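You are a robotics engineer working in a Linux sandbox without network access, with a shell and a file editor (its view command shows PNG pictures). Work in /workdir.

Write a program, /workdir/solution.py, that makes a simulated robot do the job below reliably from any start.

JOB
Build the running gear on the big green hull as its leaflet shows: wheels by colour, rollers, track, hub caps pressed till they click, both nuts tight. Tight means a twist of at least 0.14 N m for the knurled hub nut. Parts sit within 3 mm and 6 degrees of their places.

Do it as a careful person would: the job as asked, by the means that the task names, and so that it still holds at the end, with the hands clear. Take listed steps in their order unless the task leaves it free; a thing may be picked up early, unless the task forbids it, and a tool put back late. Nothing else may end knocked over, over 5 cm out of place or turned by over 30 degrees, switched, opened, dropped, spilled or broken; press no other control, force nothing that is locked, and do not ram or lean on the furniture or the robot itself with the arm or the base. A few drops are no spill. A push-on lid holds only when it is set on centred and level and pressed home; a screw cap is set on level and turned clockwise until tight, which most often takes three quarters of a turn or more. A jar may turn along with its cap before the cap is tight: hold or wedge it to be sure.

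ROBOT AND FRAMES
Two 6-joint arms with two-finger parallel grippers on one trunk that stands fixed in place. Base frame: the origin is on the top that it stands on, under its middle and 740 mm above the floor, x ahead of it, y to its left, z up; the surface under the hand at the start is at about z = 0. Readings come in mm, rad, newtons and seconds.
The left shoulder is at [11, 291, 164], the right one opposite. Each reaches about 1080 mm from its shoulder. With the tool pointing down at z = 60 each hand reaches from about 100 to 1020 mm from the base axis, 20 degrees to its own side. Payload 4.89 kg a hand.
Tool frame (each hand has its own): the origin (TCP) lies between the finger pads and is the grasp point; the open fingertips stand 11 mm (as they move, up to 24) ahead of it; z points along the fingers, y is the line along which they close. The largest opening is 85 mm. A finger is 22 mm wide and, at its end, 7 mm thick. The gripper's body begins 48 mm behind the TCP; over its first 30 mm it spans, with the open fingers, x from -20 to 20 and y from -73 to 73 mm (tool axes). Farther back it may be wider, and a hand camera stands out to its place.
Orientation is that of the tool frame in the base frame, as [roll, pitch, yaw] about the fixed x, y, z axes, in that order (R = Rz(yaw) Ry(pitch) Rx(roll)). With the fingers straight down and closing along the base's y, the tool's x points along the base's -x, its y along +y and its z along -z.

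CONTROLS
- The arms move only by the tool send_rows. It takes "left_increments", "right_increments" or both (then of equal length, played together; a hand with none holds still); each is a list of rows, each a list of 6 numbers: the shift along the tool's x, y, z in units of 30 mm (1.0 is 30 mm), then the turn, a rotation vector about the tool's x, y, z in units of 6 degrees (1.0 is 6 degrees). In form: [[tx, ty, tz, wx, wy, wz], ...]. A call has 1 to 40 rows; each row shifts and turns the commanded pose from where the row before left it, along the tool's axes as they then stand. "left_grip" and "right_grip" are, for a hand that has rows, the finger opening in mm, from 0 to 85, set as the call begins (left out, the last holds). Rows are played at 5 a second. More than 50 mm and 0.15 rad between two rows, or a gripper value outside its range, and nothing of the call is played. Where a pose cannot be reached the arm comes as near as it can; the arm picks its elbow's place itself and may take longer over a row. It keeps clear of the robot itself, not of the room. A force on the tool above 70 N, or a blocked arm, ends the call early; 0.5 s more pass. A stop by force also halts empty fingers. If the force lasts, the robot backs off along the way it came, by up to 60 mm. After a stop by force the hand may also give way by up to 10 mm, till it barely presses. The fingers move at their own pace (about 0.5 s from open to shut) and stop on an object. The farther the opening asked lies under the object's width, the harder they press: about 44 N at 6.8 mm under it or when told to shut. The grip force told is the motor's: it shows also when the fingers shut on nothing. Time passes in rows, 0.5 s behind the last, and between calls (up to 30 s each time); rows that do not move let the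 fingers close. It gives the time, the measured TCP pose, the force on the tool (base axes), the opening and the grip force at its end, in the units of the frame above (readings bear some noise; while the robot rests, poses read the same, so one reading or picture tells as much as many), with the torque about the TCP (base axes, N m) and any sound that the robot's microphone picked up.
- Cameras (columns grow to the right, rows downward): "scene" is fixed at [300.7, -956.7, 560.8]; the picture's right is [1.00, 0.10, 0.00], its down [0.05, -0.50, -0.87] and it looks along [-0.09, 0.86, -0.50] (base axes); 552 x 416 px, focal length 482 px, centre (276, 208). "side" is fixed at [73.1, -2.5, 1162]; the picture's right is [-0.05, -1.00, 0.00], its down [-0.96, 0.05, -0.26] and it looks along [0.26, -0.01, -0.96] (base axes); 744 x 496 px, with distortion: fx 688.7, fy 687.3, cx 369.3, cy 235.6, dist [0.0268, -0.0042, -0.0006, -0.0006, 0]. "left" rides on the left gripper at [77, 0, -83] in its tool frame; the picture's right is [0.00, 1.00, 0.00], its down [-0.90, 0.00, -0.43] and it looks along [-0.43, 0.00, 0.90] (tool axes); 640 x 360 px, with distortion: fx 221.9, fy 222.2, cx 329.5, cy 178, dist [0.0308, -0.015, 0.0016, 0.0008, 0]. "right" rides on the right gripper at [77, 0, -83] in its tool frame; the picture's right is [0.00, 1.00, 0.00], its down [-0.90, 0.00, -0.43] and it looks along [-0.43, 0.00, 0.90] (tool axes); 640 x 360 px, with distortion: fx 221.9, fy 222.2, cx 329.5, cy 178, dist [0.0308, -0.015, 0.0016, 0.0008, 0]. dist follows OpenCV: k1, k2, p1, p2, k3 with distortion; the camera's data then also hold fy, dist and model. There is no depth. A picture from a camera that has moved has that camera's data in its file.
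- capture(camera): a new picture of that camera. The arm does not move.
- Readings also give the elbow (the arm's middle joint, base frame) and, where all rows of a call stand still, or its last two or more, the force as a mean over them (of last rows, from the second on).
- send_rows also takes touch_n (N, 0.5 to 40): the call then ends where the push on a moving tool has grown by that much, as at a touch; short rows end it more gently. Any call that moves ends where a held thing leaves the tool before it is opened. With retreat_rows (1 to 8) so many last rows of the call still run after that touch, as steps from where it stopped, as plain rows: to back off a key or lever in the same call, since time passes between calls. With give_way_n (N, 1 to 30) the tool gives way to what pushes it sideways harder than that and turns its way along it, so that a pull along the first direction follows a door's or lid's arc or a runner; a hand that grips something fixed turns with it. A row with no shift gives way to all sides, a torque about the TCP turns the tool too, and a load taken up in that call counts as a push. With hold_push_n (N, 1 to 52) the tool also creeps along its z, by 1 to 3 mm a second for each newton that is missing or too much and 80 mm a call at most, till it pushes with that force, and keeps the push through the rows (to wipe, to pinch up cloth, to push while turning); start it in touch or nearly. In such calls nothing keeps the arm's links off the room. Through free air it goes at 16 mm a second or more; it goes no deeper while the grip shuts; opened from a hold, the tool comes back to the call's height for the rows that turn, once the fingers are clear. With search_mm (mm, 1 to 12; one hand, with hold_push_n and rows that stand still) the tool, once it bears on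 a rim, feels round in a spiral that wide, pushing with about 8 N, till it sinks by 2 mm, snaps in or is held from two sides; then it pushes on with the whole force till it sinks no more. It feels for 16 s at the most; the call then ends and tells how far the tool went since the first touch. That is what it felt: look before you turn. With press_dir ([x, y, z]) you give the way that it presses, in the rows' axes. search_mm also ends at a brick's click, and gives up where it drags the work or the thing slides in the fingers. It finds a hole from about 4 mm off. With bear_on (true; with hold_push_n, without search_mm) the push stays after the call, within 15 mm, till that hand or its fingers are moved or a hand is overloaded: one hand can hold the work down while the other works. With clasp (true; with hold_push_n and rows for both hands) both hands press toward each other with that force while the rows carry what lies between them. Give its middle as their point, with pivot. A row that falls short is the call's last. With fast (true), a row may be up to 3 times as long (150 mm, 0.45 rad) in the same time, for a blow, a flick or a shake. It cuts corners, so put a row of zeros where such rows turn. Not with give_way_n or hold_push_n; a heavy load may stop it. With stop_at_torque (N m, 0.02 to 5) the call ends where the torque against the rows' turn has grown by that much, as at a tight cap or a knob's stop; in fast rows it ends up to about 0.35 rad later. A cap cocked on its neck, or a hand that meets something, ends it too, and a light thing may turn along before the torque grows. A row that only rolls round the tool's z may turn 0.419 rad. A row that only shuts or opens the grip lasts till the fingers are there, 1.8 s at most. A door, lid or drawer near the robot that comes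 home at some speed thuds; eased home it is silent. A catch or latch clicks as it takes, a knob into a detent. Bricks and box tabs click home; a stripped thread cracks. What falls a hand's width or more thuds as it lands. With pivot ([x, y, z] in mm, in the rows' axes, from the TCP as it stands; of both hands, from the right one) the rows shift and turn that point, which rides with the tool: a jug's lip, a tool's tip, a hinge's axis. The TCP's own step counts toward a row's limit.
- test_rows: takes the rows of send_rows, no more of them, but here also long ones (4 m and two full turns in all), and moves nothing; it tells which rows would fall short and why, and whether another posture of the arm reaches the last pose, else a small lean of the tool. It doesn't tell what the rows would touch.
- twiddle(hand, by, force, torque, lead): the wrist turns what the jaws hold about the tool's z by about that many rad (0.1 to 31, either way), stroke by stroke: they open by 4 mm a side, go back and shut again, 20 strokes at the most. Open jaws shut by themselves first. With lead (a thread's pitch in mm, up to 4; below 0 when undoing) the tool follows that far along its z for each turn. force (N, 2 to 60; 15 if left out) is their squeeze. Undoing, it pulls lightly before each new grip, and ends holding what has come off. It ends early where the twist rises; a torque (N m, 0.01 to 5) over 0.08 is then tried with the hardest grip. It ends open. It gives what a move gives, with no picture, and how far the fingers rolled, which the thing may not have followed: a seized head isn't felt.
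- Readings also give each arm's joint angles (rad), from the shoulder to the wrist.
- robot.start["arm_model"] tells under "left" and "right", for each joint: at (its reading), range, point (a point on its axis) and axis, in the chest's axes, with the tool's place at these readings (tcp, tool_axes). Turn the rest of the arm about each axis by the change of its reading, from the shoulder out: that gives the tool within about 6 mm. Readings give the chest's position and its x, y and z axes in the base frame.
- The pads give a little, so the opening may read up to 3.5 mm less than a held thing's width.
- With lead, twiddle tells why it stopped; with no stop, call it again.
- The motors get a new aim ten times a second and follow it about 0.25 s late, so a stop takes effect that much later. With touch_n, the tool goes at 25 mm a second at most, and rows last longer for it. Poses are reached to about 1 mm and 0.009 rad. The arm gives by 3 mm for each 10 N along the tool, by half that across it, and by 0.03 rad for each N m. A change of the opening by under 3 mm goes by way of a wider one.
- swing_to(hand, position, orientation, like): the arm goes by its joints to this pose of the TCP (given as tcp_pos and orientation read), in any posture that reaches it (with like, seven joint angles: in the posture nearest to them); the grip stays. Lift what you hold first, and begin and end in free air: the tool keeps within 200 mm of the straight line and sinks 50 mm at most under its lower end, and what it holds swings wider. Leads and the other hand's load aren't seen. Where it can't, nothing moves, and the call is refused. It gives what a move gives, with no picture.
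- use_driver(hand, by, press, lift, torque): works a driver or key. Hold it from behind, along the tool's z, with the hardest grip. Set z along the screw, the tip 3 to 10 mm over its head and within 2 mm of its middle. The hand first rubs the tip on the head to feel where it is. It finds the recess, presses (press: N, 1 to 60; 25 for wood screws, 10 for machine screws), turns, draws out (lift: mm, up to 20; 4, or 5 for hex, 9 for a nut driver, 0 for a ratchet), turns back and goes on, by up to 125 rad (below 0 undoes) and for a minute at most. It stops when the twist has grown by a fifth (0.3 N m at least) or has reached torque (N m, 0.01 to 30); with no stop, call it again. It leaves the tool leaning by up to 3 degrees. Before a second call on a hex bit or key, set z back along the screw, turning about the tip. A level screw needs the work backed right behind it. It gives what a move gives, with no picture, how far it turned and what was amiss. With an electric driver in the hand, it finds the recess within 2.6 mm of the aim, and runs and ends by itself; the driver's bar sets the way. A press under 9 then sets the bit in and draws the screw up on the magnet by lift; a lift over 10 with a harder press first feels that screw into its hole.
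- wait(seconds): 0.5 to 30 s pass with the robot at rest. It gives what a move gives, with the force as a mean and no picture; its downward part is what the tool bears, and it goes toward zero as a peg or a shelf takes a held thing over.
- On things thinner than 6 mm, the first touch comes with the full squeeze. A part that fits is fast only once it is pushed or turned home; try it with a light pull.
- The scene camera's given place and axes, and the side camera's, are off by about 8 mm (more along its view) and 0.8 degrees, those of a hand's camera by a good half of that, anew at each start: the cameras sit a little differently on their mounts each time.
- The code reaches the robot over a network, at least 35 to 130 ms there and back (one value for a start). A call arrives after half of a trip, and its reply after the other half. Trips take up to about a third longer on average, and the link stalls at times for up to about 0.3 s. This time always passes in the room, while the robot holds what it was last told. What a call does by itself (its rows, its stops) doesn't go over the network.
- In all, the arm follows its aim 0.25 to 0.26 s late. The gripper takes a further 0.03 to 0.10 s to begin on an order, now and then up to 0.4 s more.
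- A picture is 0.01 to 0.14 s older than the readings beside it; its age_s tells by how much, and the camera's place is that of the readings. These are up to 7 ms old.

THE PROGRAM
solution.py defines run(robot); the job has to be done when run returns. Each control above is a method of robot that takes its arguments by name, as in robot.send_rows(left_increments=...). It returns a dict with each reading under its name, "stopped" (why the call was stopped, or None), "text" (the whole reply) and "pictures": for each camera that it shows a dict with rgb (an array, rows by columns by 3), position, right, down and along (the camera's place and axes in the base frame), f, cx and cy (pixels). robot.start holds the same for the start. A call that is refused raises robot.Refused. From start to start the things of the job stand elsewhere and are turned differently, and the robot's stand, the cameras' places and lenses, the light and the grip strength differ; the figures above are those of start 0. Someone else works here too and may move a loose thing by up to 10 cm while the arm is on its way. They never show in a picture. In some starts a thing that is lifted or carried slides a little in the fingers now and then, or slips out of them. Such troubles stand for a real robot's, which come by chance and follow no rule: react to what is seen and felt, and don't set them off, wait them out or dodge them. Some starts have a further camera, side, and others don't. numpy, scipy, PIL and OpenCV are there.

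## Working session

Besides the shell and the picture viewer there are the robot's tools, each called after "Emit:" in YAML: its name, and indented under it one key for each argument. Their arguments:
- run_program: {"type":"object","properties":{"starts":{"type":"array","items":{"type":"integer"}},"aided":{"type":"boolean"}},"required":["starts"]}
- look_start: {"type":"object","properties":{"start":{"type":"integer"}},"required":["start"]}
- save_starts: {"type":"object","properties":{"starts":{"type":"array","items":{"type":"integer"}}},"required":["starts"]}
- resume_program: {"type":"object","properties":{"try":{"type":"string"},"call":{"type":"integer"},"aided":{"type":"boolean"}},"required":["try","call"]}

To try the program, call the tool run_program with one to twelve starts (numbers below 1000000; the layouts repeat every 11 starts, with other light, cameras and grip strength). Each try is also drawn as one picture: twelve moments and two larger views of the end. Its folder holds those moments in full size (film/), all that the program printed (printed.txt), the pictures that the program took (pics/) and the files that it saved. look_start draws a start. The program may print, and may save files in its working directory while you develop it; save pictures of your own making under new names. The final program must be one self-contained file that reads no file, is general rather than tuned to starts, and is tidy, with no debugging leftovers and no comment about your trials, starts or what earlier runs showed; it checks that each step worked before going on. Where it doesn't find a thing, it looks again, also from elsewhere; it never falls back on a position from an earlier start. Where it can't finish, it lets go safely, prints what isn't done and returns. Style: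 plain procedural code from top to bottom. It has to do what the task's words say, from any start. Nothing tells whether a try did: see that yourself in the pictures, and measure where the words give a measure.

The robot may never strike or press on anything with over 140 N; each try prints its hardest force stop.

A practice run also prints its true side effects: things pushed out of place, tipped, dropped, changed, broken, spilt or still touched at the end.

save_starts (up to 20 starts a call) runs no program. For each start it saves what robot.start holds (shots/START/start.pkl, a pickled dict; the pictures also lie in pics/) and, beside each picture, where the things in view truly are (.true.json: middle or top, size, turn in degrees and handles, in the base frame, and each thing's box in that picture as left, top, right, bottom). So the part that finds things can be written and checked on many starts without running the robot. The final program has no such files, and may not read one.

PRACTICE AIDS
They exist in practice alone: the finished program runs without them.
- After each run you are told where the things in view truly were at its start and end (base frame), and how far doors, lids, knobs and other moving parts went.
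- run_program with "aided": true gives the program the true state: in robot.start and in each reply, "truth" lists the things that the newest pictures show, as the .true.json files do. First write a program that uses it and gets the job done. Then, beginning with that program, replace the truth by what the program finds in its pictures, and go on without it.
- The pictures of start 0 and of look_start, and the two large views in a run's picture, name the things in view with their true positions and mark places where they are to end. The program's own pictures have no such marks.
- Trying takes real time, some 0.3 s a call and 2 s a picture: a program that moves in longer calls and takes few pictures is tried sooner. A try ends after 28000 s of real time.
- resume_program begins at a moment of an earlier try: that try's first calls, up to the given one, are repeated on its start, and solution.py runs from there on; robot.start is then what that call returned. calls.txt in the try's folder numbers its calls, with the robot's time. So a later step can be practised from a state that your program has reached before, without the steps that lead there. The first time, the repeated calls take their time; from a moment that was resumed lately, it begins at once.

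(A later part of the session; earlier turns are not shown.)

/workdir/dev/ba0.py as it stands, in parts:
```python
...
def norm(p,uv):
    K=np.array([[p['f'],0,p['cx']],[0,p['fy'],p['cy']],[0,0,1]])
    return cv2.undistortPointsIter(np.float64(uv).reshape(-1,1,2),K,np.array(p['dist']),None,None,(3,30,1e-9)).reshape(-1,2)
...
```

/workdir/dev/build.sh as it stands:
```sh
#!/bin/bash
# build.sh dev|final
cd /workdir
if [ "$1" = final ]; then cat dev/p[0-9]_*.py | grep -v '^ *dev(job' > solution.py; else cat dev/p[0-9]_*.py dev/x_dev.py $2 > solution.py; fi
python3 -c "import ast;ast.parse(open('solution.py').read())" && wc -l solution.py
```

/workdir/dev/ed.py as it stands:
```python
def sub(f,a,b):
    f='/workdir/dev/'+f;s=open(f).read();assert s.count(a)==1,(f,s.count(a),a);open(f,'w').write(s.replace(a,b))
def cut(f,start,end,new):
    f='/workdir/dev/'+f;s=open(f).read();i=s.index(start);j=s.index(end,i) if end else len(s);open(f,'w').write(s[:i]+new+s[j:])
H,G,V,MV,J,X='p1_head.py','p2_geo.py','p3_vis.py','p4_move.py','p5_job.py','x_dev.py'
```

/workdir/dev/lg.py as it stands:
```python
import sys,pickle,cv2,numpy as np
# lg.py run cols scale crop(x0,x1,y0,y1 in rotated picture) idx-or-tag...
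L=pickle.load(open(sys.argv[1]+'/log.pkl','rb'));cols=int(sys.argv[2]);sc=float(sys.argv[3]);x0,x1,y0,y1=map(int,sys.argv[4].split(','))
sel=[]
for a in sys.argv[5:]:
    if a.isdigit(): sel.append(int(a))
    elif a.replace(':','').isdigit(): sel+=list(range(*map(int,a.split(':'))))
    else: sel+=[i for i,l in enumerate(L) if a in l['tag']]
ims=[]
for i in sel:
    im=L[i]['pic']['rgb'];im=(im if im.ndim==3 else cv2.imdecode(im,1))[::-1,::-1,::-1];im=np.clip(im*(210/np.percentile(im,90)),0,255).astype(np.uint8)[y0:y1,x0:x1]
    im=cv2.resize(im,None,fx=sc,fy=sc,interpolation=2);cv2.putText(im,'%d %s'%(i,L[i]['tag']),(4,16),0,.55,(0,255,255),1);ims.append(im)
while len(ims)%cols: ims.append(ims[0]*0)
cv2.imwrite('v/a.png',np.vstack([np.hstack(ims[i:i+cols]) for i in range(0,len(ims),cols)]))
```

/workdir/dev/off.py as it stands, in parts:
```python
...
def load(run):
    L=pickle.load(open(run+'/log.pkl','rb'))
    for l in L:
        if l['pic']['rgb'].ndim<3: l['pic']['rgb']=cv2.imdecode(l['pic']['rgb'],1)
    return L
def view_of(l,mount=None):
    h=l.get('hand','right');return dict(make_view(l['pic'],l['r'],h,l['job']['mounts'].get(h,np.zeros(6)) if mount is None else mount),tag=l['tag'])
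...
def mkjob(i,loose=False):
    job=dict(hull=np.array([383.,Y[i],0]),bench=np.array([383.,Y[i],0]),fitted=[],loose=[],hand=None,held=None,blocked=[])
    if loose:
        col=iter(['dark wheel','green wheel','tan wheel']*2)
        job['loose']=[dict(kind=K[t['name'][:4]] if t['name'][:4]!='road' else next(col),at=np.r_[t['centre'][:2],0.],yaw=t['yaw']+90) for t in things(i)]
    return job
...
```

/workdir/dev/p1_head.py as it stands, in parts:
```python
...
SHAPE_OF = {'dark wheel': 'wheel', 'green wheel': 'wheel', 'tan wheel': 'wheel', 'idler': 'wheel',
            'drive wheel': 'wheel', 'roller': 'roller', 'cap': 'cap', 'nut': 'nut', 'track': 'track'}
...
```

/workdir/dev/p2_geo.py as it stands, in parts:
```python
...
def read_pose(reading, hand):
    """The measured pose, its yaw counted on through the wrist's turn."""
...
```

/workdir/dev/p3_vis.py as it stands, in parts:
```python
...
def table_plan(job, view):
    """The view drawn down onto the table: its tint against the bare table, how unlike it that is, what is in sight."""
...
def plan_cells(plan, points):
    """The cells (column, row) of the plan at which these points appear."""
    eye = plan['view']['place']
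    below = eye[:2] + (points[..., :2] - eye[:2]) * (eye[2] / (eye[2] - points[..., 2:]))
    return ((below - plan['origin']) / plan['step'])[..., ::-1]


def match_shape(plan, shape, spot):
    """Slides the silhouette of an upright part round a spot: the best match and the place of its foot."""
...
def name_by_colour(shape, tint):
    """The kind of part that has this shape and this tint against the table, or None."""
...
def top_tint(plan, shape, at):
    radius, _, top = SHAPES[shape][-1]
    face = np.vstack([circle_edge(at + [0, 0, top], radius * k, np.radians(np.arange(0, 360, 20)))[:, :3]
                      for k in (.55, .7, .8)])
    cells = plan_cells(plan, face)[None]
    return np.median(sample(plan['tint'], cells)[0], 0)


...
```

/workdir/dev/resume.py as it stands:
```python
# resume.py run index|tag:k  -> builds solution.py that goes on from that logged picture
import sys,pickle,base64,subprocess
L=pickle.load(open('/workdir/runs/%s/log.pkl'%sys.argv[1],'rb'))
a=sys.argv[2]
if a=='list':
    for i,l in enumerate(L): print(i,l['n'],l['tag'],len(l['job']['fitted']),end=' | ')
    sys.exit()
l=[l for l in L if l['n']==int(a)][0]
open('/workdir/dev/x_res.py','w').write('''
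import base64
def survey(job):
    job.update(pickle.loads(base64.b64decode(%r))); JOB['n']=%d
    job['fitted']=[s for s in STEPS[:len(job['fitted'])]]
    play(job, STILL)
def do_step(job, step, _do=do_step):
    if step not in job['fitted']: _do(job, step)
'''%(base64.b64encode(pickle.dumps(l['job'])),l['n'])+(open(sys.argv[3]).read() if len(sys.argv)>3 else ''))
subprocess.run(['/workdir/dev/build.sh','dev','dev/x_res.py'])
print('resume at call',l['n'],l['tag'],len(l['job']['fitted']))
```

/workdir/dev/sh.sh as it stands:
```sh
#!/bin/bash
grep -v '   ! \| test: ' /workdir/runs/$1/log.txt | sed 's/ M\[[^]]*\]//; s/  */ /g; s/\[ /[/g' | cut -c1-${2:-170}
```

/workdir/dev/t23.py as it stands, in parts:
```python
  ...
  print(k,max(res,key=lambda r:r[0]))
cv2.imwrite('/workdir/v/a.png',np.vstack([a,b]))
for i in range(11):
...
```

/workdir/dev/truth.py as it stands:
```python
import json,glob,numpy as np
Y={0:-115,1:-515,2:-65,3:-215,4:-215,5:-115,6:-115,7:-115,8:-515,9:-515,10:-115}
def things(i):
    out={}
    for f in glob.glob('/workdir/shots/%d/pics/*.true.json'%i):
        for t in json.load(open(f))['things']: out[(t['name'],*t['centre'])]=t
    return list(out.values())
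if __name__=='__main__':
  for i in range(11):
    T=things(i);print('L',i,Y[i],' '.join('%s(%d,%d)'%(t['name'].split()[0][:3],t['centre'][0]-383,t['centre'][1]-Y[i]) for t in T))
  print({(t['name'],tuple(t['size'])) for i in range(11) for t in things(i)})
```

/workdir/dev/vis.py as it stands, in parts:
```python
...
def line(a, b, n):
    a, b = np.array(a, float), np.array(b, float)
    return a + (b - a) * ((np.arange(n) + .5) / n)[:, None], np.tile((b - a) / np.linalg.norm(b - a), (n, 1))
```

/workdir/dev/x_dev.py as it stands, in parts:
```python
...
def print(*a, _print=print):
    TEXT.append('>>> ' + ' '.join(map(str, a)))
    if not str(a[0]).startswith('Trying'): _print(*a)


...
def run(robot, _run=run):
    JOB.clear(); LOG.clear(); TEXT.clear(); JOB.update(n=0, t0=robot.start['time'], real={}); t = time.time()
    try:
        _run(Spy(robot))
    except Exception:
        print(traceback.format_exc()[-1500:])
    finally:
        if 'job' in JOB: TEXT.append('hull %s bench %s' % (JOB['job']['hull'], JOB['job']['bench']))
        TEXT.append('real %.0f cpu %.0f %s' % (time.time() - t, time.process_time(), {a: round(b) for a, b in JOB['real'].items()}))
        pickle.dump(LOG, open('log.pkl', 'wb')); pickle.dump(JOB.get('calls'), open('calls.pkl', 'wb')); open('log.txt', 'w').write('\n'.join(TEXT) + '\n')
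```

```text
truly, at the end (base frame, mm): road wheel middle [382.0, -387.0, 162.0], turned 36.0 degrees; road wheel middle [382.0, -438.0, 162.0], turned -60.0 degrees; road wheel middle [382.0, -642.0, 162.0], turned 106.0 degrees; road wheel middle [382.0, -540.0, 162.0], turned -65.0 degrees; road wheel middle [382.0, -591.0, 162.0], turned -51.0 degrees; road wheel middle [382.0, -489.0, 162.0], turned -16.0 degrees; idler wheel middle [404.0, -341.0, 162.0], turned -144.0 degrees; toothed drive wheel middle [404.0, -688.0, 162.0], turned -95.0 degrees; return roller middle [413.0, -412.0, 162.0], turned 135.0 degrees; return roller middle [413.0, -616.0, 162.0], turned -100.0 degrees; return roller middle [413.0, -514.0, 162.0], turned 138.0 degrees; moulded track middle [228.0, -538.0, 9.0], turned -90.0 degrees; hub cap middle [382.0, -540.0, 178.0], turned 85.0 degrees; hub cap middle [382.0, -489.0, 178.0], turned -34.0 degrees; hub cap middle [382.0, -591.0, 178.0], turned 116.0 degrees; hub cap middle [382.0, -642.0, 178.0], turned 60.0 degrees
SKIP track
, home) and tighten_nut(job, target)
                                    ~~~~~~~~~~~^^^^^^^^^^^^^
  File "solution.py", line 1367, in tighten_nut
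    settle(job, np.r_[target['at'][:2], height, (NUT_YAW - 90) * MIRROR[job['hand']], 0, 0], .6)
    ~~~~~~^^^^^^^^^^^^^^^^^^^^^^^^^^^^^^^^^^^^^^^^^^^^^^^^^^^^^^^^^^^^^^^^^^^^^^^^^^^^^^^^^^^^^^
  File "solution.py", line 825, in settle
    play(job, rows_along(np.array([pose_now(job), goal])) + STILL * 2)
    ~~~~^^^^^^^^^^^^^^^^^^^^^^^^^^^^^^^^^^^^^^^^^^^^^^^^^^^^^^^^^^^^^^
  File "solution.py", line 806, in play
    if act(job, 'send_rows', **{job['hand'] + '_increments': rows[first:first + 40]}, **options)['stopped']:
       ~~~^^^^^^^^^^^^^^^^^^^^^^^^^^^^^^^^^^^^^^^^^^^^^^^^^^^^^^^^^^^^^^^^^^^^^^^^^^^^^^^^^^^^^^
  File "solution.py", line 1517, in act
    return _act(job, control, **k)
  File "solution.py", line 760, in act
    job['now'] = getattr(job['robot'], control)(**arguments)
                 ~~~~~~~~~~~~~~~~~~~~~~~~~~~~~~^^^^^^^^^^^^^
  File "solution.py", line 1500, in call
    t = time.time(); r = getattr(self.robot, name)(**k); JOB['n'] += 1; JOB['real'][name] = JOB['real'].get(name, 0) + round(time.time() - t, 1)
                         ~~~~~~~~~~~~~~~~~~~~~~~~~^^^^^
    return self._answer()
           ~~~~~~~~~~~~^^
Refused: row 1 steps farther than a row can; nothing moved

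start 21: the program ran to its end; ended at 811 s after 550 calls; force stops 0; side effects: none; picture: runs/012_start21/film.png
truly, at the start (base frame, mm): road wheel middle [340.0, 254.0, 10.0], turned -104.0 degrees; road wheel middle [64.0, 99.0, 10.0], turned -136.0 degrees; road wheel middle [329.0, 338.0, 10.0], turned -105.0 degrees; road wheel middle [400.0, 164.0, 10.0], turned -77.0 degrees; road wheel middle [227.0, 147.0, 10.0], turned -94.0 degrees; road wheel middle [137.0, 162.0, 10.0], turned -31.0 degrees; idler wheel middle [532.0, 153.0, 10.0], turned -79.0 degrees; toothed drive wheel middle [577.0, 224.0, 10.0], turned 53.0 degrees; return roller middle [510.0, -287.0, 10.0], turned -83.0 degrees; return roller middle [435.0, -429.0, 10.0], turned -87.0 degrees; return roller middle [479.0, -374.0, 10.0], turned 7.0 degrees; moulded track middle [191.0, -191.0, 9.0], turned -98.0 degrees; hub cap middle [294.0, -171.0, 6.0], turned -176.0 degrees; hub cap middle [312.0, -337.0, 6.0], turned 58.0 degrees; hub cap middle [275.0, -415.0, 6.0], turned -108.0 degrees; hub cap middle [318.0, -243.0, 6.0], turned 126.0 degrees
truly, at the end (base frame, mm): road wheel middle [382.0, 14.0, 162.0], turned -94.0 degrees; road wheel middle [383.0, -191.0, 162.0], turned -65.0 degrees; road wheel middle [383.0, -242.0, 162.0], turned -82.0 degrees; road wheel middle [383.0, -140.0, 162.0], turned -27.0 degrees; road wheel middle [382.0, -38.0, 162.0], turned -44.0 degrees; road wheel middle [382.0, -89.0, 162.0], turned -81.0 degrees; idler wheel middle [404.0, 59.0, 162.0], turned -39.0 degrees; toothed drive wheel middle [405.0, -288.0, 162.0], turned 2.0 degrees; return roller middle [414.0, -216.0, 162.0], turned -171.0 degrees; return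 roller middle [413.0, -13.0, 162.0], turned -86.0 degrees; return roller middle [414.0, -115.0, 162.0], turned 6.0 degrees; moulded track middle [393.0, -114.0, 163.0], turned -90.0 degrees; hub cap middle [383.0, -89.0, 178.0], turned -117.0 degrees; hub cap middle [383.0, -38.0, 178.0], turned 78.0 degrees; hub cap middle [383.0, -140.0, 178.0], turned -88.0 degrees; hub cap middle [383.0, -242.0, 178.0], turned 146.0 degrees
, home) and tighten_nut(job, target)
                                    ~~~~~~~~~~~^^^^^^^^^^^^^
  File "solution.py", line 1367, in tighten_nut
    settle(job, np.r_[target['at'][:2], height, (NUT_YAW - 90) * MIRROR[job['hand']], 0, 0], .6)
    ~~~~~~^^^^^^^^^^^^^^^^^^^^^^^^^^^^^^^^^^^^^^^^^^^^^^^^^^^^^^^^^^^^^^^^^^^^^^^^^^^^^^^^^^^^^^
  File "solution.py", line 825, in settle
    play(job, rows_along(np.array([pose_now(job), goal])) + STILL * 2)
    ~~~~^^^^^^^^^^^^^^^^^^^^^^^^^^^^^^^^^^^^^^^^^^^^^^^^^^^^^^^^^^^^^^
  File "solution.py", line 806, in play
    if act(job, 'send_rows', **{job['hand'] + '_increments': rows[first:first + 40]}, **options)['stopped']:
       ~~~^^^^^^^^^^^^^^^^^^^^^^^^^^^^^^^^^^^^^^^^^^^^^^^^^^^^^^^^^^^^^^^^^^^^^^^^^^^^^^^^^^^^^^
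  File "solution.py", line 1517, in act
    return _act(job, control, **k)
  File "solution.py", line 760, in act
    job['now'] = getattr(job['robot'], control)(**arguments)
                 ~~~~~~~~~~~~~~~~~~~~~~~~~~~~~~^^^^^^^^^^^^^
  File "solution.py", line 1500, in call
    t = time.time(); r = getattr(self.robot, name)(**k); JOB['n'] += 1; JOB['real'][name] = JOB['real'].get(name, 0) + round(time.time() - t, 1)
                         ~~~~~~~~~~~~~~~~~~~~~~~~~^^^^^
    return self._answer()
           ~~~~~~~~~~~~^^
Refused: row 1 steps farther than a row can; nothing moved
```

```bash
cd /workdir
python3 - <<'EOF'
exec(open('/workdir/dev/ed.py').read())
sub(X,"print(traceback.format_exc()[-1500:])","TEXT.append(traceback.format_exc()[-1500:]); print('CRASH')")
EOF
for s in 11 12 13 14 15 16 17 18 19 20 21; do echo "== $s $(tail -1 runs/012_start$s/log.txt | cut -c1-22)"; grep '>>> Try\|leant\| put ' runs/012_start$s/log.txt | sed 's/ F\[[^]]*\] M\[[^]]*\]//' | cut -c1-170 | uniq; done
```

```text
== 11 real 1552 cpu 142 {'te
c154 t229 3 dark wheel put g35.9 foot=0.30 at=[282.9 124.9   0. ] 
c213 t332 5 tan wheel put g34.0 foot=-0.10 at=[142.9 164.8   0. ] 
c347 t547 10 roller put g16.8 foot=0.80 at=[283.  -15.1   0. ] 
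== 12 real 1355 cpu 94 {'tes
>>> Trying again: the fingers did not close on the tan wheel.
>>> Trying again: there is no way to the place of the track.
c310 t442 11 track put g65.9 foot=0.20 at=[ 263.1 -515.     0. ] 
>>> Trying again: there is no way to the place of the track.
c331 t472 11 track put g66.1 foot=0.00 at=[ 263.1 -515.     0. ] 
>>> Trying again: there is no way to the place of the track.
c352 t503 11 track put g65.9 foot=0.10 at=[ 263.1 -515.     0. ] 
== 13 real 1718 cpu 120 {'te
c221 t371 6 idler put g34.7 foot=0.20 at=[197.7 134.6   0. ] 
c363 t575 10 roller put g16.1 foot=0.00 at=[ 278.  -265.3    0. ] 
== 14 real 1383 cpu 81 {'tes
>>> Trying again: the fingers did not close on the green wheel.
== 15 real 1580 cpu 119 {'te
c350 t498 10 roller put g16.1 foot=2.30 at=[ 183.4 -175.     0. ] 
c519 t766 17 cap put g15.7 foot=-0.10 at=[ 283.4 -275.     0. ] 
== 16 real 1453 cpu 105 {'te
c198 t302 6 idler put g34.1 foot=0.90 at=[283.  204.8   0. ] 
>>> Trying again: the fingers did not close on the drive wheel.
c323 t476 10 roller put g15.7 foot=3.00 at=[ 283.3 -255.2    0. ] 
== 17 real 1595 cpu 99 {'tes
>>> Trying again: the tan wheel did not go on.
c152 t215 2 tan wheel put g34.1 foot=3.32 at=[183. -95.   0.] 
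== 18 real 1761 cpu 223 {'te
c154 t249 3 dark wheel put g35.8 foot=0.40 at=[283.8 166.2   0. ] 
>>> Trying again: the hand met something on its way to the dark wheel.
>>> Trying again: no drive wheel was found.
>>> Trying again: the track slipped out of the fingers.
>>> Trying again: the fingers did not close on the cap.
>>> Trying again: there is no room to put the cap down.
>>> Stopped: there is no room to put the cap down.
    raise Trouble('there is no room to put the %s down' % held['kind'])
<run_path>.Trouble: there is no room to put the cap down
    raise Trouble('there is no room to put the %s down' % held['kind'])
<run_path>.Trouble: there is no room to put the cap down
== 19 real 1407 cpu 89 {'tes
>>> Trying again: the fingers did not close on the roller.
>>> Trying again: there is no way to the place of the track.
c356 t466 11 track put g66.1 foot=0.00 at=[ 262.6 -495.3    0. ] 
>>> Trying again: there is no way to the place of the track.
c379 t498 11 track put g66.0 foot=0.10 at=[ 262.6 -495.3    0. ] 
>>> Trying again: there is no way to the place of the track.
c401 t530 11 track put g65.9 foot=0.20 at=[ 262.6 -495.3    0. ] 
== 20 real 1907 cpu 124 {'te
>>> Trying again: the tan wheel did not go on.
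c146 t248 2 tan wheel put g33.8 foot=3.00 at=[ 287.9 -237.4    0. ] 
>>> Trying again: the tan wheel did not go on.
c202 t342 2 tan wheel put g34.0 foot=2.70 at=[ 287.9 -237.4    0. ] 
>>> Trying again: the fingers did not close on the idler.
>>> Trying again: the fingers did not close on the track.
>>> Trying again: there is no way to the place of the track.
c492 t763 11 track put g66.2 foot=-1.40 at=[ 247.9 -497.3    0. ] 
>>> Trying again: there is no way to the place of the track.
c514 t797 11 track put g66.3 foot=-0.30 at=[ 227.8 -537.3    0. ] 
== 21 real 1496 cpu 99 {'tes
>>> Trying again: the fingers did not close on the tan wheel.
c331 t493 10 roller put g16.2 foot=0.90 at=[ 283.  -254.4    0. ] 
```

```bash
cd /workdir && for s in 11 12 13 14 15 16 17 18 19 20 21; do dev/sh.sh 012_start$s | grep ' nut \(touch\|turned\|pull\)' | sed 's/^c[0-9]* t[0-9]* [0-9]* nut //' | tr '\n' ' '; echo; done; for s in 11 14 12 19 20; do echo == $s;  dev/sh.sh 012_start$s 140 | grep 'track ' | grep -v ' set \| plan ' | head -6; done
```

```text
touch F[0.4, 0.9, 0.2] g23.9 foot=178.52  turned F[2.8, -1.6, 3.0] g23.9 foot=177.82  pull F[1.8, -1.8, -5.0] g23.9 foot=177.82  
touch F[0.1, 0.7, 0.0] g23.7 foot=177.95  turned F[-2.3, -4.2, 4.1] g23.7 foot=177.45  pull F[-0.9, -1.8, -8.2] g23.7 foot=177.85  
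touch F[-1.6, -0.2, -0.2] g23.7 foot=177.95  turned F[1.2, -1.8, 4.5] g23.7 foot=177.25  pull F[-0.6, -2.2, -4.4] g23.7 foot=177.35  
touch F[0.2, 1.3, 0.8] g24.0 foot=178.00  turned F[-1.2, -0.5, 5.1] g24.0 foot=177.30  pull F[-0.1, 0.5, -6.0] g24.0 foot=178.40  
touch F[0.1, 1.5, -0.4] g24.0 foot=178.17  turned F[2.9, -5.0, 3.7] g24.0 foot=177.37  pull F[2.4, -3.9, -6.2] g24.0 foot=177.57  
touch F[0.0, 0.3, 0.2] g23.5 foot=177.95  turned F[-0.8, -3.8, 4.7] g23.5 foot=177.15  pull F[-0.2, -2.7, -5.7] g23.5 foot=177.45  
touch F[0.5, -0.6, -0.7] g23.9 foot=177.95  turned F[-1.7, -3.3, 3.4] g23.9 foot=177.25  pull F[0.9, -6.3, -5.9] g23.9 foot=177.25  

touch F[-0.8, -0.2, 0.9] g23.9 foot=178.25  turned F[-3.0, 2.4, 5.7] g23.9 foot=177.75  pull F[-0.2, 1.2, -5.2] g23.9 foot=178.95  
touch F[-0.4, -0.6, -0.3] g24.2 foot=178.03  turned F[1.4, -6.4, 2.7] g24.2 foot=177.43  pull F[2.5, -4.6, -6.1] g24.2 foot=177.63  
touch F[-0.3, -0.5, 0.6] g23.3 foot=178.15  turned F[-2.1, -3.6, 3.7] g23.3 foot=177.45  pull F[-1.2, -3.1, -8.3] g23.3 foot=177.55  
== 11
c392 t611 11 track shut F[-0.3, 0.1, -0.1] g66.2 kind=track at=[225.8 -116.7] ch=[-78. 0. 0. 0. 0.] room=13.16 len=60 hand=r 
c398 t617 11 track over F[0.8, -0.8, -1.2] g66.2 dhull=[-0.3 -0.3 -0.1] share=0.75 dheld=[0.1 -0. 0.5 0.2 -0. 0. ] met=0.87 
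c404 t627 11 track touch F[0.2, 0.2, 0.6] g66.2 foot=154.40 
c404 t627 11 track done F[0.2, 0.2, 0.6] g66.2 miss=[-0.4 1.2 0.9 -0.1 0.1 -0.1] 
== 14
c325 t438 11 track shut F[-0.4, 0.9, 0.1] g66.1 kind=track at=[174. -201.2] ch=[84. 10. 0. 0. 0.] room=13.25 len=60 hand=r 
c333 t449 11 track over F[0.9, 0.1, -1.5] g66.1 dhull=[0.9 0.2 0. ] share=0.73 dheld=[-0.3 0. 1.4 -0.1 0.2 0. ] met=0.74 
c339 t458 11 track touch F[0.0, -0.1, -0.2] g66.1 foot=169.90 
c342 t461 11 track over F[0.2, 0.1, -0.1] g66.1 dhull=[0.4 0.1 0.1] share=0.73 dheld=[-0.3 0. 1.4 -0.1 0.3 0. ] met=0.74 
c348 t471 11 track touch F[-0.5, -0.2, 0.8] g66.1 foot=154.70 
c348 t471 11 track done F[-0.5, -0.2, 0.8] g66.1 miss=[0.1 0.2 1.2 -0.2 0.1 0.1] 
== 12
c303 t432 11 track shut F[0.0, -0.6, -0.3] g65.9 kind=track at=[240. -512.3] ch=[-91. 30. 0. 0. 0.] room=13.18 len=60 hand=r 
c306 t436 11 track trouble F[-0.1, 0.1, -0.1] g65.9 
c310 t442 11 track put F[0.2, -0.1, -0.3] g65.9 foot=0.20 at=[263.1 -515. 0. ] 
c324 t463 11 track shut F[0.7, 0.4, -0.3] g66.1 kind=track at=[263.1 -515.1] ch=[-90. 10. 0. 0. 0.] room=13.25 len=60 hand=r 
c327 t466 11 track trouble F[-0.4, 0.2, -0.7] g66.1 
c331 t472 11 track put F[0.1, 0.7, 0.8] g66.1 foot=0.00 at=[263.1 -515. 0. ] 
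== 19
c349 t458 11 track shut F[-1.0, -0.2, 0.9] g66.1 kind=track at=[273.2 -476.1] ch=[-91. 20. 0. 0. 0.] room=13.23 len=132 hand=r 
c352 t460 11 track trouble F[0.8, 0.3, -0.8] g66.1 
c356 t466 11 track put F[-0.2, -0.5, 1.0] g66.1 foot=0.00 at=[262.6 -495.3 0. ] 
c372 t489 11 track shut F[-0.1, 0.4, 0.3] g66.0 kind=track at=[263.1 -494.8] ch=[-90. 20. 0. 0. 0.] room=13.23 len=60 hand=r 
c375 t492 11 track trouble F[-0.5, -0.3, 0.1] g66.0 
c379 t498 11 track put F[0.4, 0.0, 0.0] g66.0 foot=0.10 at=[262.6 -495.3 0. ] 
== 20
c484 t749 11 track shut F[-0.1, 0.4, 0.8] g66.2 kind=track at=[232.1 -496. ] ch=[86. -20. 0. 0. 0.] room=13.23 len=60 hand=r 
c487 t753 11 track trouble F[0.2, 0.2, -1.1] g66.2 
c492 t763 11 track put F[-0.2, -1.3, 2.6] g66.2 foot=-1.40 at=[247.9 -497.3 0. ] 
c507 t786 11 track shut F[0.7, 0.3, -0.3] g66.3 kind=track at=[248.4 -496.7] ch=[-89. 30. 0. 0. 0.] room=13.18 len=60 hand=r 
c510 t790 11 track trouble F[-0.7, 1.1, -3.3] g66.3 
c514 t797 11 track put F[-0.3, -0.3, 0.6] g66.3 foot=-0.30 at=[227.8 -537.3 0. ] 
```

```bash
cd /workdir && cat > dev/tr.py <<'EOF'
# tr.py pattern before after cols scale crop runs... : pictures round each trouble whose text matches
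import sys,pickle,cv2,numpy as np,re
pat,b,a,cols,sc=sys.argv[1],int(sys.argv[2]),int(sys.argv[3]),int(sys.argv[4]),float(sys.argv[5]);x0,x1,y0,y1=map(int,sys.argv[6].split(','));ims=[]
for run in sys.argv[7:]:
    T=open('/workdir/runs/%s/log.txt'%run).read().split('\n');L=None
    for i,t in enumerate(T):
        if t.startswith('>>>') and pat in t and T[i+1].startswith('c'):
            L=L or pickle.load(open('/workdir/runs/%s/log.pkl'%run,'rb'));n=int(T[i+1].split()[0][1:]);k=[j for j,l in enumerate(L) if l['n']>n][0]
            print(run,t[17:],T[i+1][:80],k)
            for l in L[k-b:k+a+1]:
                im=cv2.imdecode(l['pic']['rgb'],1)[::-1,::-1,::-1];im=np.clip(im*(210/np.percentile(im,90)),0,255).astype(np.uint8)[y0:y1,x0:x1]
                im=cv2.resize(im,None,fx=sc,fy=sc,interpolation=3 if sc<1 else 2);cv2.putText(im,'%s c%d %s'%(run[9:],l['n'],l['tag'][:9]),(4,14),0,.45,(0,255,255),1);ims.append(im)
while len(ims)%cols: ims.append(ims[0]*0)
cv2.imwrite('/workdir/v/a.png',np.vstack([np.hstack(ims[i:i+cols]) for i in range(0,len(ims),cols)]))
EOF
python3 dev/tr.py 'not close' 1 0 4 .75 100,520,20,340 012_start{12,14,16,18,19,20,21}
```

```text
012_start12  the fingers did not close on the tan wheel. c101 t148 2  trouble F[-0.2, 0.1, 0.8] M[-0.01, -0.04, -0.02] g52.5   27
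012_start14  the fingers did not close on the green wheel. c92 t125 1  trouble F[-0.4, 0.0, 0.1] M[0.01, 0.04, 0.0] g52.8   23
012_start16  the fingers did not close on the drive wheel. c231 t345 7  trouble F[-0.2, -0.5, -0.2] M[0.04, 0.01, 0.0] g48.6   49
012_start18  the fingers did not close on the cap. c660 t952 16  trouble F[-0.6, -0.3, -1.2] M[-0.02, 0.02, 0.0] g26.5   140
012_start18  the fingers did not close on the cap. c674 t978 16  trouble F[0.2, 0.3, 0.2] M[0.03, 0.01, 0.01] g26.7   143
012_start19  the fingers did not close on the roller. c306 t405 10  trouble F[1.5, -0.1, 0.2] M[-0.01, 0.01, 0.0] g34.1   59
012_start20  the fingers did not close on the idler. c316 t517 6  trouble F[0.1, -0.3, 0.7] M[-0.02, 0.0, 0.01] g45.8   56
012_start20  the fingers did not close on the track. c449 t701 11  trouble F[0.1, -0.2, -0.4] M[0.0, 0.01, -0.01] g85.1   81
012_start21  the fingers did not close on the tan wheel. c183 t264 5  trouble F[-0.2, 0.6, 0.0] M[0.02, -0.02, -0.02] g48.1   39
```

View /workdir/v/a.png

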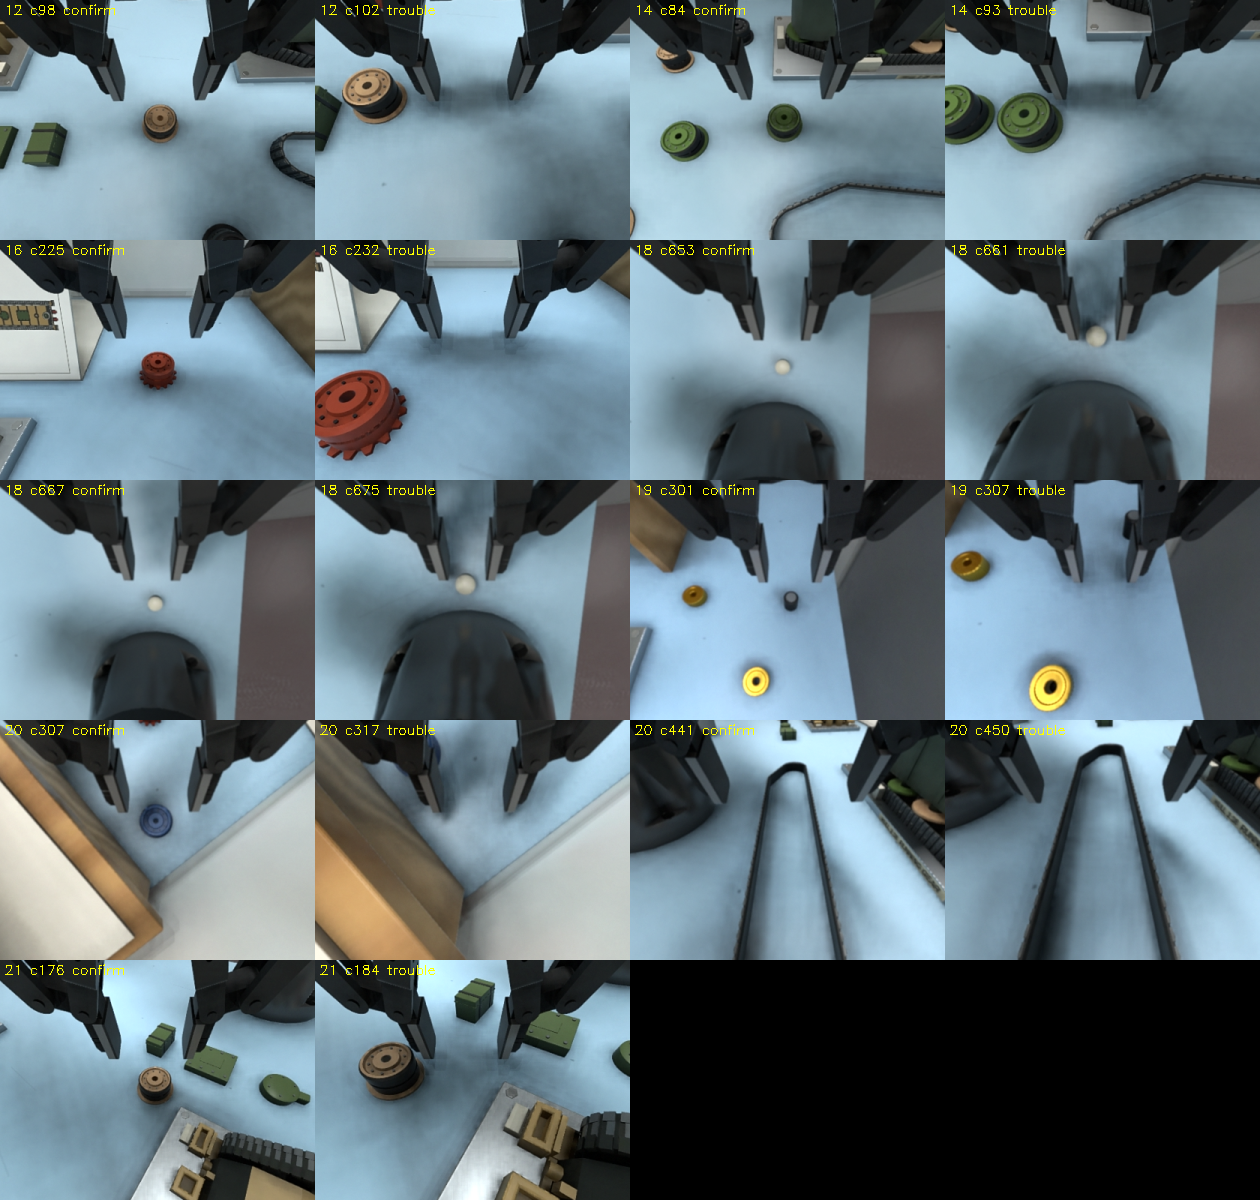

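```bash
cd /workdir && cat > dev/cl.py <<'EOF'
# cl.py run a b [text] : the calls a..b
import sys,pickle,numpy as np
exec(open('/workdir/dev/off.py').read());np.set_printoptions(precision=1)
for n,name,k,r in pickle.load(open('/workdir/runs/%s/calls.pkl'%sys.argv[1],'rb')):
    if int(sys.argv[2])<=n<=int(sys.argv[3]):
        h='left' if 'left_increments' in k or k.get('hand')=='left' else 'right'
        print(n,len(k.get(h+'_increments',[])),{a:b for a,b in k.items() if 'incr' not in a and 'dir' not in a and a!='pivot'} or '',read_pose(r,h),r[h+'_ft_force'],r[h+'_finger_gap'],str(r['stopped'] or '')[:70],' | '.join(l for l in r['text'].split('\n') if not l.startswith(('left_','right_','time','chest','head','stopped','the right tool went')))[:int(sys.argv[4]) if len(sys.argv)>4 else 0])
EOF
python3 dev/cl.py 012_start18 652 659 330;  python3 dev/cl.py 012_start20 440 447 330; dev/sh.sh 012_start18 150 | sed 's/F\[[^]]*\]//' | grep -n 'plan\|>>>\|put' | sed -n '4,40p'; grep ' test: ' runs/012_start*/log.txt | cut -c1-260 | awk 'NR%4==1' | head
```

```text
652 16 {'right_grip': 27.0} [ 227.8 -437.8   76.1   -2.3   34.6    0.2] [0.2, -0.3, -0.5] 27.5  right joints allow a turn about the tool's z of: [3.316, -2.618]
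654 3  [ 228.7 -439.7   74.4   -2.7   34.1    0.2] [-0.9, 0.3, -0.5] 27.5  right joints allow a turn about the tool's z of: [3.491, -2.618]
655 3  [ 228.8 -438.3   74.6   -2.2   34.1    0.2] [-0.6, 0.3, -0.7] 27.5  right joints allow a turn about the tool's z of: [3.491, -2.618]
656 8 {'touch_n': 6} [ 188.2 -434.7   28.7   -2.2   34.7    0.3] [0.3, 0.2, -0.6] 27.5  right joints allow a turn about the tool's z of: [0.349, -0.698]
657 3  [ 189.1 -434.9   30.    -2.7   34.2    0.2] [-0.8, 0.6, -0.4] 27.5  right joints allow a turn about the tool's z of: [0.349, -0.698]
658 3  [ 188.5 -434.1   29.8   -2.2   34.2    0.2] [0.0, -0.3, -0.4] 27.5  right joints allow a turn about the tool's z of: [0.349, -0.698]
659 2 {'right_grip': 0.0} [ 189.5 -434.6   31.7   -2.2   34.2    0.2] [1.6, -0.4, 5.9] 0.0  right joints allow a turn about the tool's z of: [0.349, -2.443]
440 23 {'right_grip': 85.0} [ 229.8 -517.3   81.6   85.7  -19.9    0.1] [0.2, 0.1, -0.4] 84.7  right joints allow a turn about the tool's z of: [0.524, 0.0]
442 3  [ 230.8 -515.2   80.4   85.6  -19.9    0.1] [0.6, 0.4, 0.1] 84.7  right joints allow a turn about the tool's z of: [0.349, 0.0]
443 7 {'touch_n': 6} [ 232.9 -501.5   47.6   86.2  -20.     0.1] [-0.5, 0.4, 0.1] 84.7  right hand out of reach, approached as far as the arm can: row 4 (row 4: the arm would meet the robot's body; short by 4.0 mm and 0.0 rad) | right joints allow a turn about the tool's z of: [0.524, 0.0]
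444 3  [ 232.7 -502.    48.    86.1  -19.9    0.1] [0.1, 0.7, -0.6] 84.7  right hand out of reach, approached as far as the arm can: row 1 (row 1: the arm would meet the robot's body; short by 24.0 mm and 0.0 rad) | right joints allow a turn about the tool's z of: [0.524, 0.0]
445 3  [ 232.7 -502.    48.    86.1  -19.9    0.1] [-0.1, 0.3, -0.5] 84.7  right hand out of reach, approached as far as the arm can: row 1 (row 1: the arm would meet the robot's body; short by 24.0 mm and 0.0 rad) | right joints allow a turn about the tool's z of: [0.524, 0.0]
446 3  [ 232.7 -502.    48.    86.1  -19.9    0.1] [-0.1, 0.3, -0.6] 84.7  right hand out of reach, approached as far as the arm can: row 1 (row 1: the arm would meet the robot's body; short by 24.0 mm and 0.0 rad) | right joints allow a turn about the tool's z of: [0.524, 0.0]
447 3  [ 232.7 -502.    48.    86.1  -19.9    0.1] [-1.1, 0.4, -0.2] 84.7  right hand out of reach, approached as far as the arm can: row 1 (row 1: the arm would meet the robot's body; short by 24.0 mm and 0.0 rad) | right joints allow a turn about the tool's z of: [0.524, 0.0]
24:c132 t177 3 plan  g42.5 kind=dark at=[512.2 47.8] ch=[-19. -28. -14. -1. -4.] room=6.16 len=132 hand=r 
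25:c138 t201 3 plan  g45.8 kind=dark at=[515.1 48.4] ch=[-15. -27. -15. -4. -4.] room=5.55 len=144 hand=r 
27:c154 t249 3 dark wheel put  g35.8 foot=0.40 at=[283.8 166.2 0. ] 
28:c156 t252 3 plan  g43.7 kind=dark at=[283.8 166.2] ch=[0. 0. 0. 0. 0.] room=13.00 len=60 hand=r 
29:>>> Trying again: the hand met something on its way to the dark wheel.
31:c166 t267 3 plan  g45.7 kind=dark at=[275.1 111.6] ch=[-50. 0. 0. 0. 0.] room=13.00 len=60 hand=r 
38:c186 t295 4 plan  g42.5 kind=green at=[216.5 154.5] ch=[-40. 0. 0. 0. 0.] room=13.00 len=60 hand=r 
45:c208 t329 5 plan  g42.1 kind=tan w at=[128.1 208.6] ch=[-50. 20. 0. 0. 0.] room=11.10 len=72 hand=r 
52:c232 t365 6 plan  g42.3 kind=idler at=[492.3 163.9] ch=[0. 0. 0. 0. 0.] room=13.00 len=60 hand=r 
59:c259 t399 7 plan  g42.1 kind=drive at=[591.6 197.9] ch=[170. 30. 0. 0. 0.] room=8.98 len=60 hand=r 
60:>>> Trying again: no drive wheel was found.
62:>>> Trying again: no drive wheel was found.
64:>>> Trying again: no drive wheel was found.
66:>>> SKIP drive wheel
67:c394 t576 7 plan  g45.2 kind=rolle at=[378.1 -441.2] ch=[0. 0. 0. 0. 0.] room=13.00 len=60 hand=r 
74:c416 t605 8 plan  g24.5 kind=rolle at=[480.2 -424.8] ch=[10. 0. 0. 0. 0.] room=11.99 len=60 hand=r 
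81:c442 t636 9 plan  g23.7 kind=rolle at=[392.5 -356.7] ch=[90. -10. 0. 0. 0.] room=11.21 len=60 hand=r 
88:c467 t671 10 plan  g85.3 kind=track at=[280.5 -114.2] ch=[88. 0. 0. 0. 0.] room=11.47 len=132 hand=r 
90:>>> Trying again: the track slipped out of the fingers.
92:c500 t722 10 plan  g85.2 kind=track at=[279.1 -114.6] ch=[88. 0. 0. 0. 0.] room=12.54 len=132 hand=r 
99:c524 t759 11 plan  g74.5 kind=cap at=[356.1 -393.6] ch=[0. 0. 0. 0. 0.] room=13.01 len=60 hand=r 
107:c548 t793 12 plan  g23.8 kind=cap at=[385.3 -502.3] ch=[0. 0. 0. 0. 0.] room=13.01 len=60 hand=r 
115:c569 t823 13 plan  g24.4 kind=cap at=[261.3 -370. ] ch=[0. 10. 0. 0. 0.] room=11.35 len=60 hand=r 
123:c593 t854 14 plan  g23.9 kind=cap at=[206.7 -292.5] ch=[40. 10. 0. 0. 0.] room=11.35 len=60 hand=r 
132:c622 t893 15 plan  g24.3 kind=cap at=[251.2 -437.1] ch=[-10. 10. 0. 0. 0.] room=11.35 len=60 hand=r 
141:c650 t929 16 plan  g24.5 kind=cap at=[177.1 -434.2] ch=[-2. 34. 0. 4. 1.] room=10.61 len=60 hand=r 
142:>>> Trying again: the fingers did not close on the cap.
144:c664 t955 16 plan  g45.0 kind=cap at=[172.7 -432.4] ch=[-6. 44. 0. 4. 1.] room=10.47 len=60 hand=r 
145:>>> Trying again: the fingers did not close on the cap.
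147:c678 t980 16 plan  g44.9 kind=cap at=[159.3 -429. ] ch=[-5. 69. 0. 4. -0.] room=0.83 len=60 hand=r 
149:>>> Trying again: there is no room to put the cap down.
151:>>> SKIP cap
152:>>> Stopped: there is no room to put the cap down.
153:>>> ecent call last):
175: put_down(job)
177: File "solution.py", line 1288, in put_down
178: raise Trouble('there is no room to put the %s down' % held['kind'])
runs/012_start20/log.txt:c489 test: right hand would fall short: row 1 (row 1: the arm would meet the robot's body; short by 4.0 mm and 0.017 rad; no clear posture reaches the last pose from here; it does with the tool turned by [-0.192, 0.175, 0.07] rad about
```

```bash
cd /workdir && python3 dev/resume.py 012_start18 list | tr '|' '\n' | awk '$2>150 && $2<168 || $2>255 && $2<300' | tr '\n' '|'; python3 dev/lg.py runs/012_start18 3 .7 0,640,0,360 $(python3 dev/resume.py 012_start18 list | tr '|' '\n' | awk '$2>156 && $2<166 || $2>259 && $2<283 {print $1}')
```

```text
 33 161 confirm 3 | 34 163 trouble 3 | 35 166 recover 3 | 51 259 left 7 | 52 264 confirm 7 | 53 268 search_table 7 | 54 271 search_table 7 | 55 274 search_table 7 | 56 278 search_table 7 | 57 281 search_table 7 | 58 284 search_table 7 | 59 288 search_table 7 | 60 291 search_table 7 | 61 294 search_table 7 | 62 297 search_table 7 |
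```

View /workdir/v/a.png

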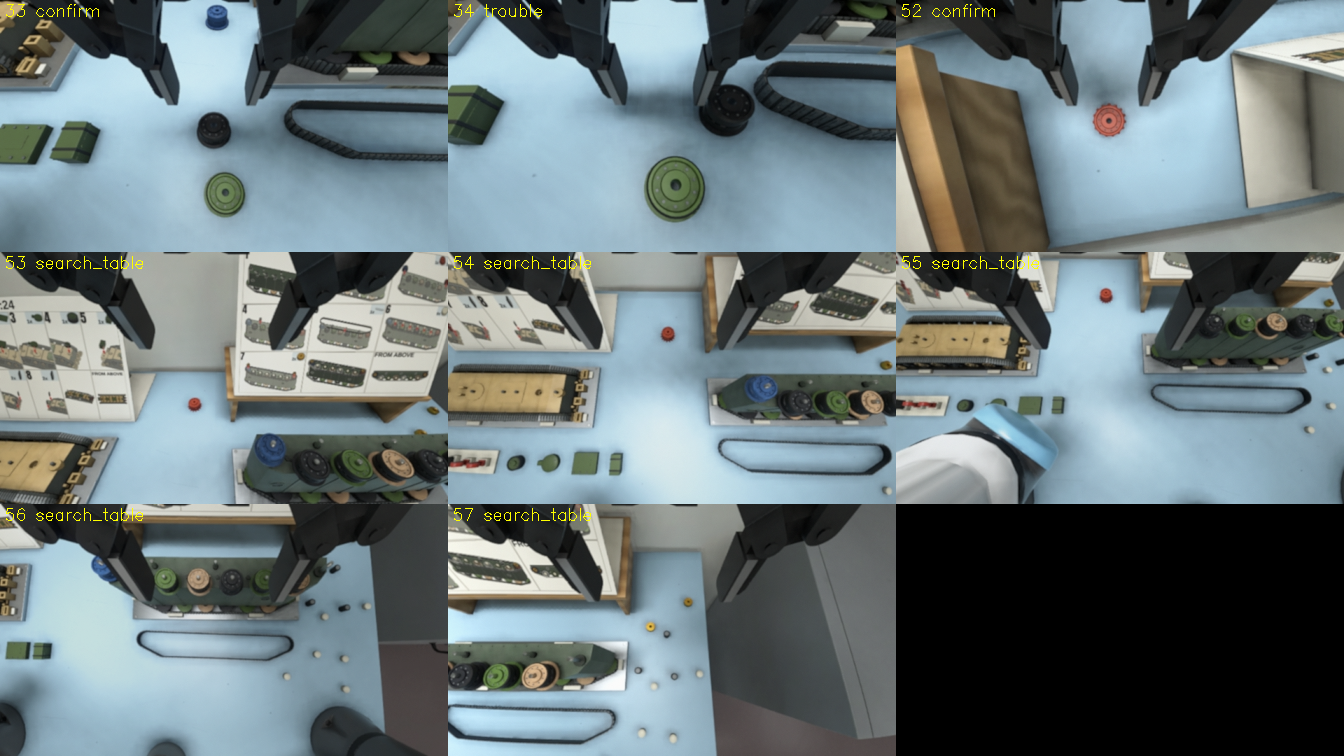

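```bash
cd /workdir; cat > dev/t26.py <<'EOF'
exec(open('/workdir/dev/off.py').read())
from multiprocessing import Pool
def one(s):
    i=s%11;L=load('/workdir/runs/012_start%d'%s);T=mkjob(i,1)['loose'];out=[]
    jb=[l['job'] for l in L if l['tag']=='confirm'][0]
    T+=[t for t in jb['loose'] if t['kind'] in('nut','cap') and min(np.linalg.norm(t['at']-u['at']) for u in T)>10]
    for k,l in enumerate(L):
        if l['tag'] not in('confirm','calibration_tour','search_table','recover','inspect_track'): continue
        job=l['job'] if l['job']['bench'] is not None and l['job']['mounts'] else jb
        v=view_of(l,job['mounts'].get(l['hand'],np.zeros(6)));plan=table_plan(job,v)
        if plan is None: continue
        known=[t for t in job['loose']]
        for t in T:
            if t['kind']=='track' or not any(np.linalg.norm(t['at']-u['at'])<6 for u in known): continue
            sh=SHAPE_OF[t['kind']];c=plan_cells(plan,t['at']+[0,0,8])
            if not(5<c[0]<plan['free'].shape[1]-5 and 5<c[1]<plan['free'].shape[0]-5) or not plan['free'][int(c[1]),int(c[0])]: continue
            m,at=match_shape(plan,sh,t['at'][:2])
            if m>.55 and np.linalg.norm(at-t['at'])<5:
                d=v['place']-at;tint=top_tint(plan,sh,at);out.append((s,k,t['kind'],m,np.degrees(np.arctan2(np.hypot(*d[:2]),d[2])),tint,name_by_colour(sh,tint)))
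    return out
if __name__=='__main__':
    D=sum(Pool(2).map(one,range(11,22),1),[]);pickle.dump(D,open('/workdir/dev/tints.pkl','wb'))
    from collections import Counter
    print(Counter((d[2],d[6]) for d in D))
EOF
time OMP_NUM_THREADS=1 python3 dev/t26.py; python3 - <<'EOF'
import pickle,numpy as np,cv2
D=pickle.load(open('/workdir/dev/tints.pkl','rb'))
col={'dark wheel':(0,0,0),'green wheel':(0,160,0),'tan wheel':(60,140,220),'idler':(255,0,0),'drive wheel':(0,0,255),'roller':(130,130,130),'cap':(200,0,200),'nut':(0,200,200)}
im=np.full((500,1200,3),255,np.uint8)
for d in D:
    t=d[5];sh,w,g=t.mean(),t[0]-t[2],t[1]-(t[0]+t[2])/2
    cv2.circle(im,(int(200+w*160),int(250-g*330)),2,col[d[2]],-1);cv2.circle(im,(int(800+w*160),int(120-sh*160)),2,col[d[2]],-1)
for x in np.arange(-1,2.6,.5):
    for o in(200,800): cv2.line(im,(int(o+x*160),0),(int(o+x*160),500),(210,210,210));cv2.putText(im,'%.1f'%x,(int(o+x*160),495),0,.4,(0,0,0))
for y in np.arange(-.6,.7,.2): cv2.line(im,(0,int(250-y*330)),(600,int(250-y*330)),(210,210,210));cv2.putText(im,'%.1f'%y,(0,int(250-y*330)),0,.4,(0,0,0))
for y in np.arange(-2,.7,.5): cv2.line(im,(620,int(120-y*160)),(1200,int(120-y*160)),(210,210,210));cv2.putText(im,'%.1f'%y,(620,int(120-y*160)),0,.4,(0,0,0))
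cv2.imwrite('/workdir/v/a.png',im)
EOF
```

```text
Counter({('cap', 'cap'): 721, ('nut', 'nut'): 216, ('roller', 'roller'): 209, ('green wheel', 'green wheel'): 167, ('dark wheel', 'dark wheel'): 154, ('tan wheel', 'tan wheel'): 137, ('drive wheel', 'drive wheel'): 125, ('idler', 'idler'): 96, ('tan wheel', None): 11, ('nut', None): 10, ('drive wheel', None): 5, ('dark wheel', None): 4, ('idler', None): 3, ('tan wheel', 'dark wheel'): 2, ('drive wheel', 'tan wheel'): 2})
real	1m10.756s
user	2m12.457s
sys	0m4.876s
```

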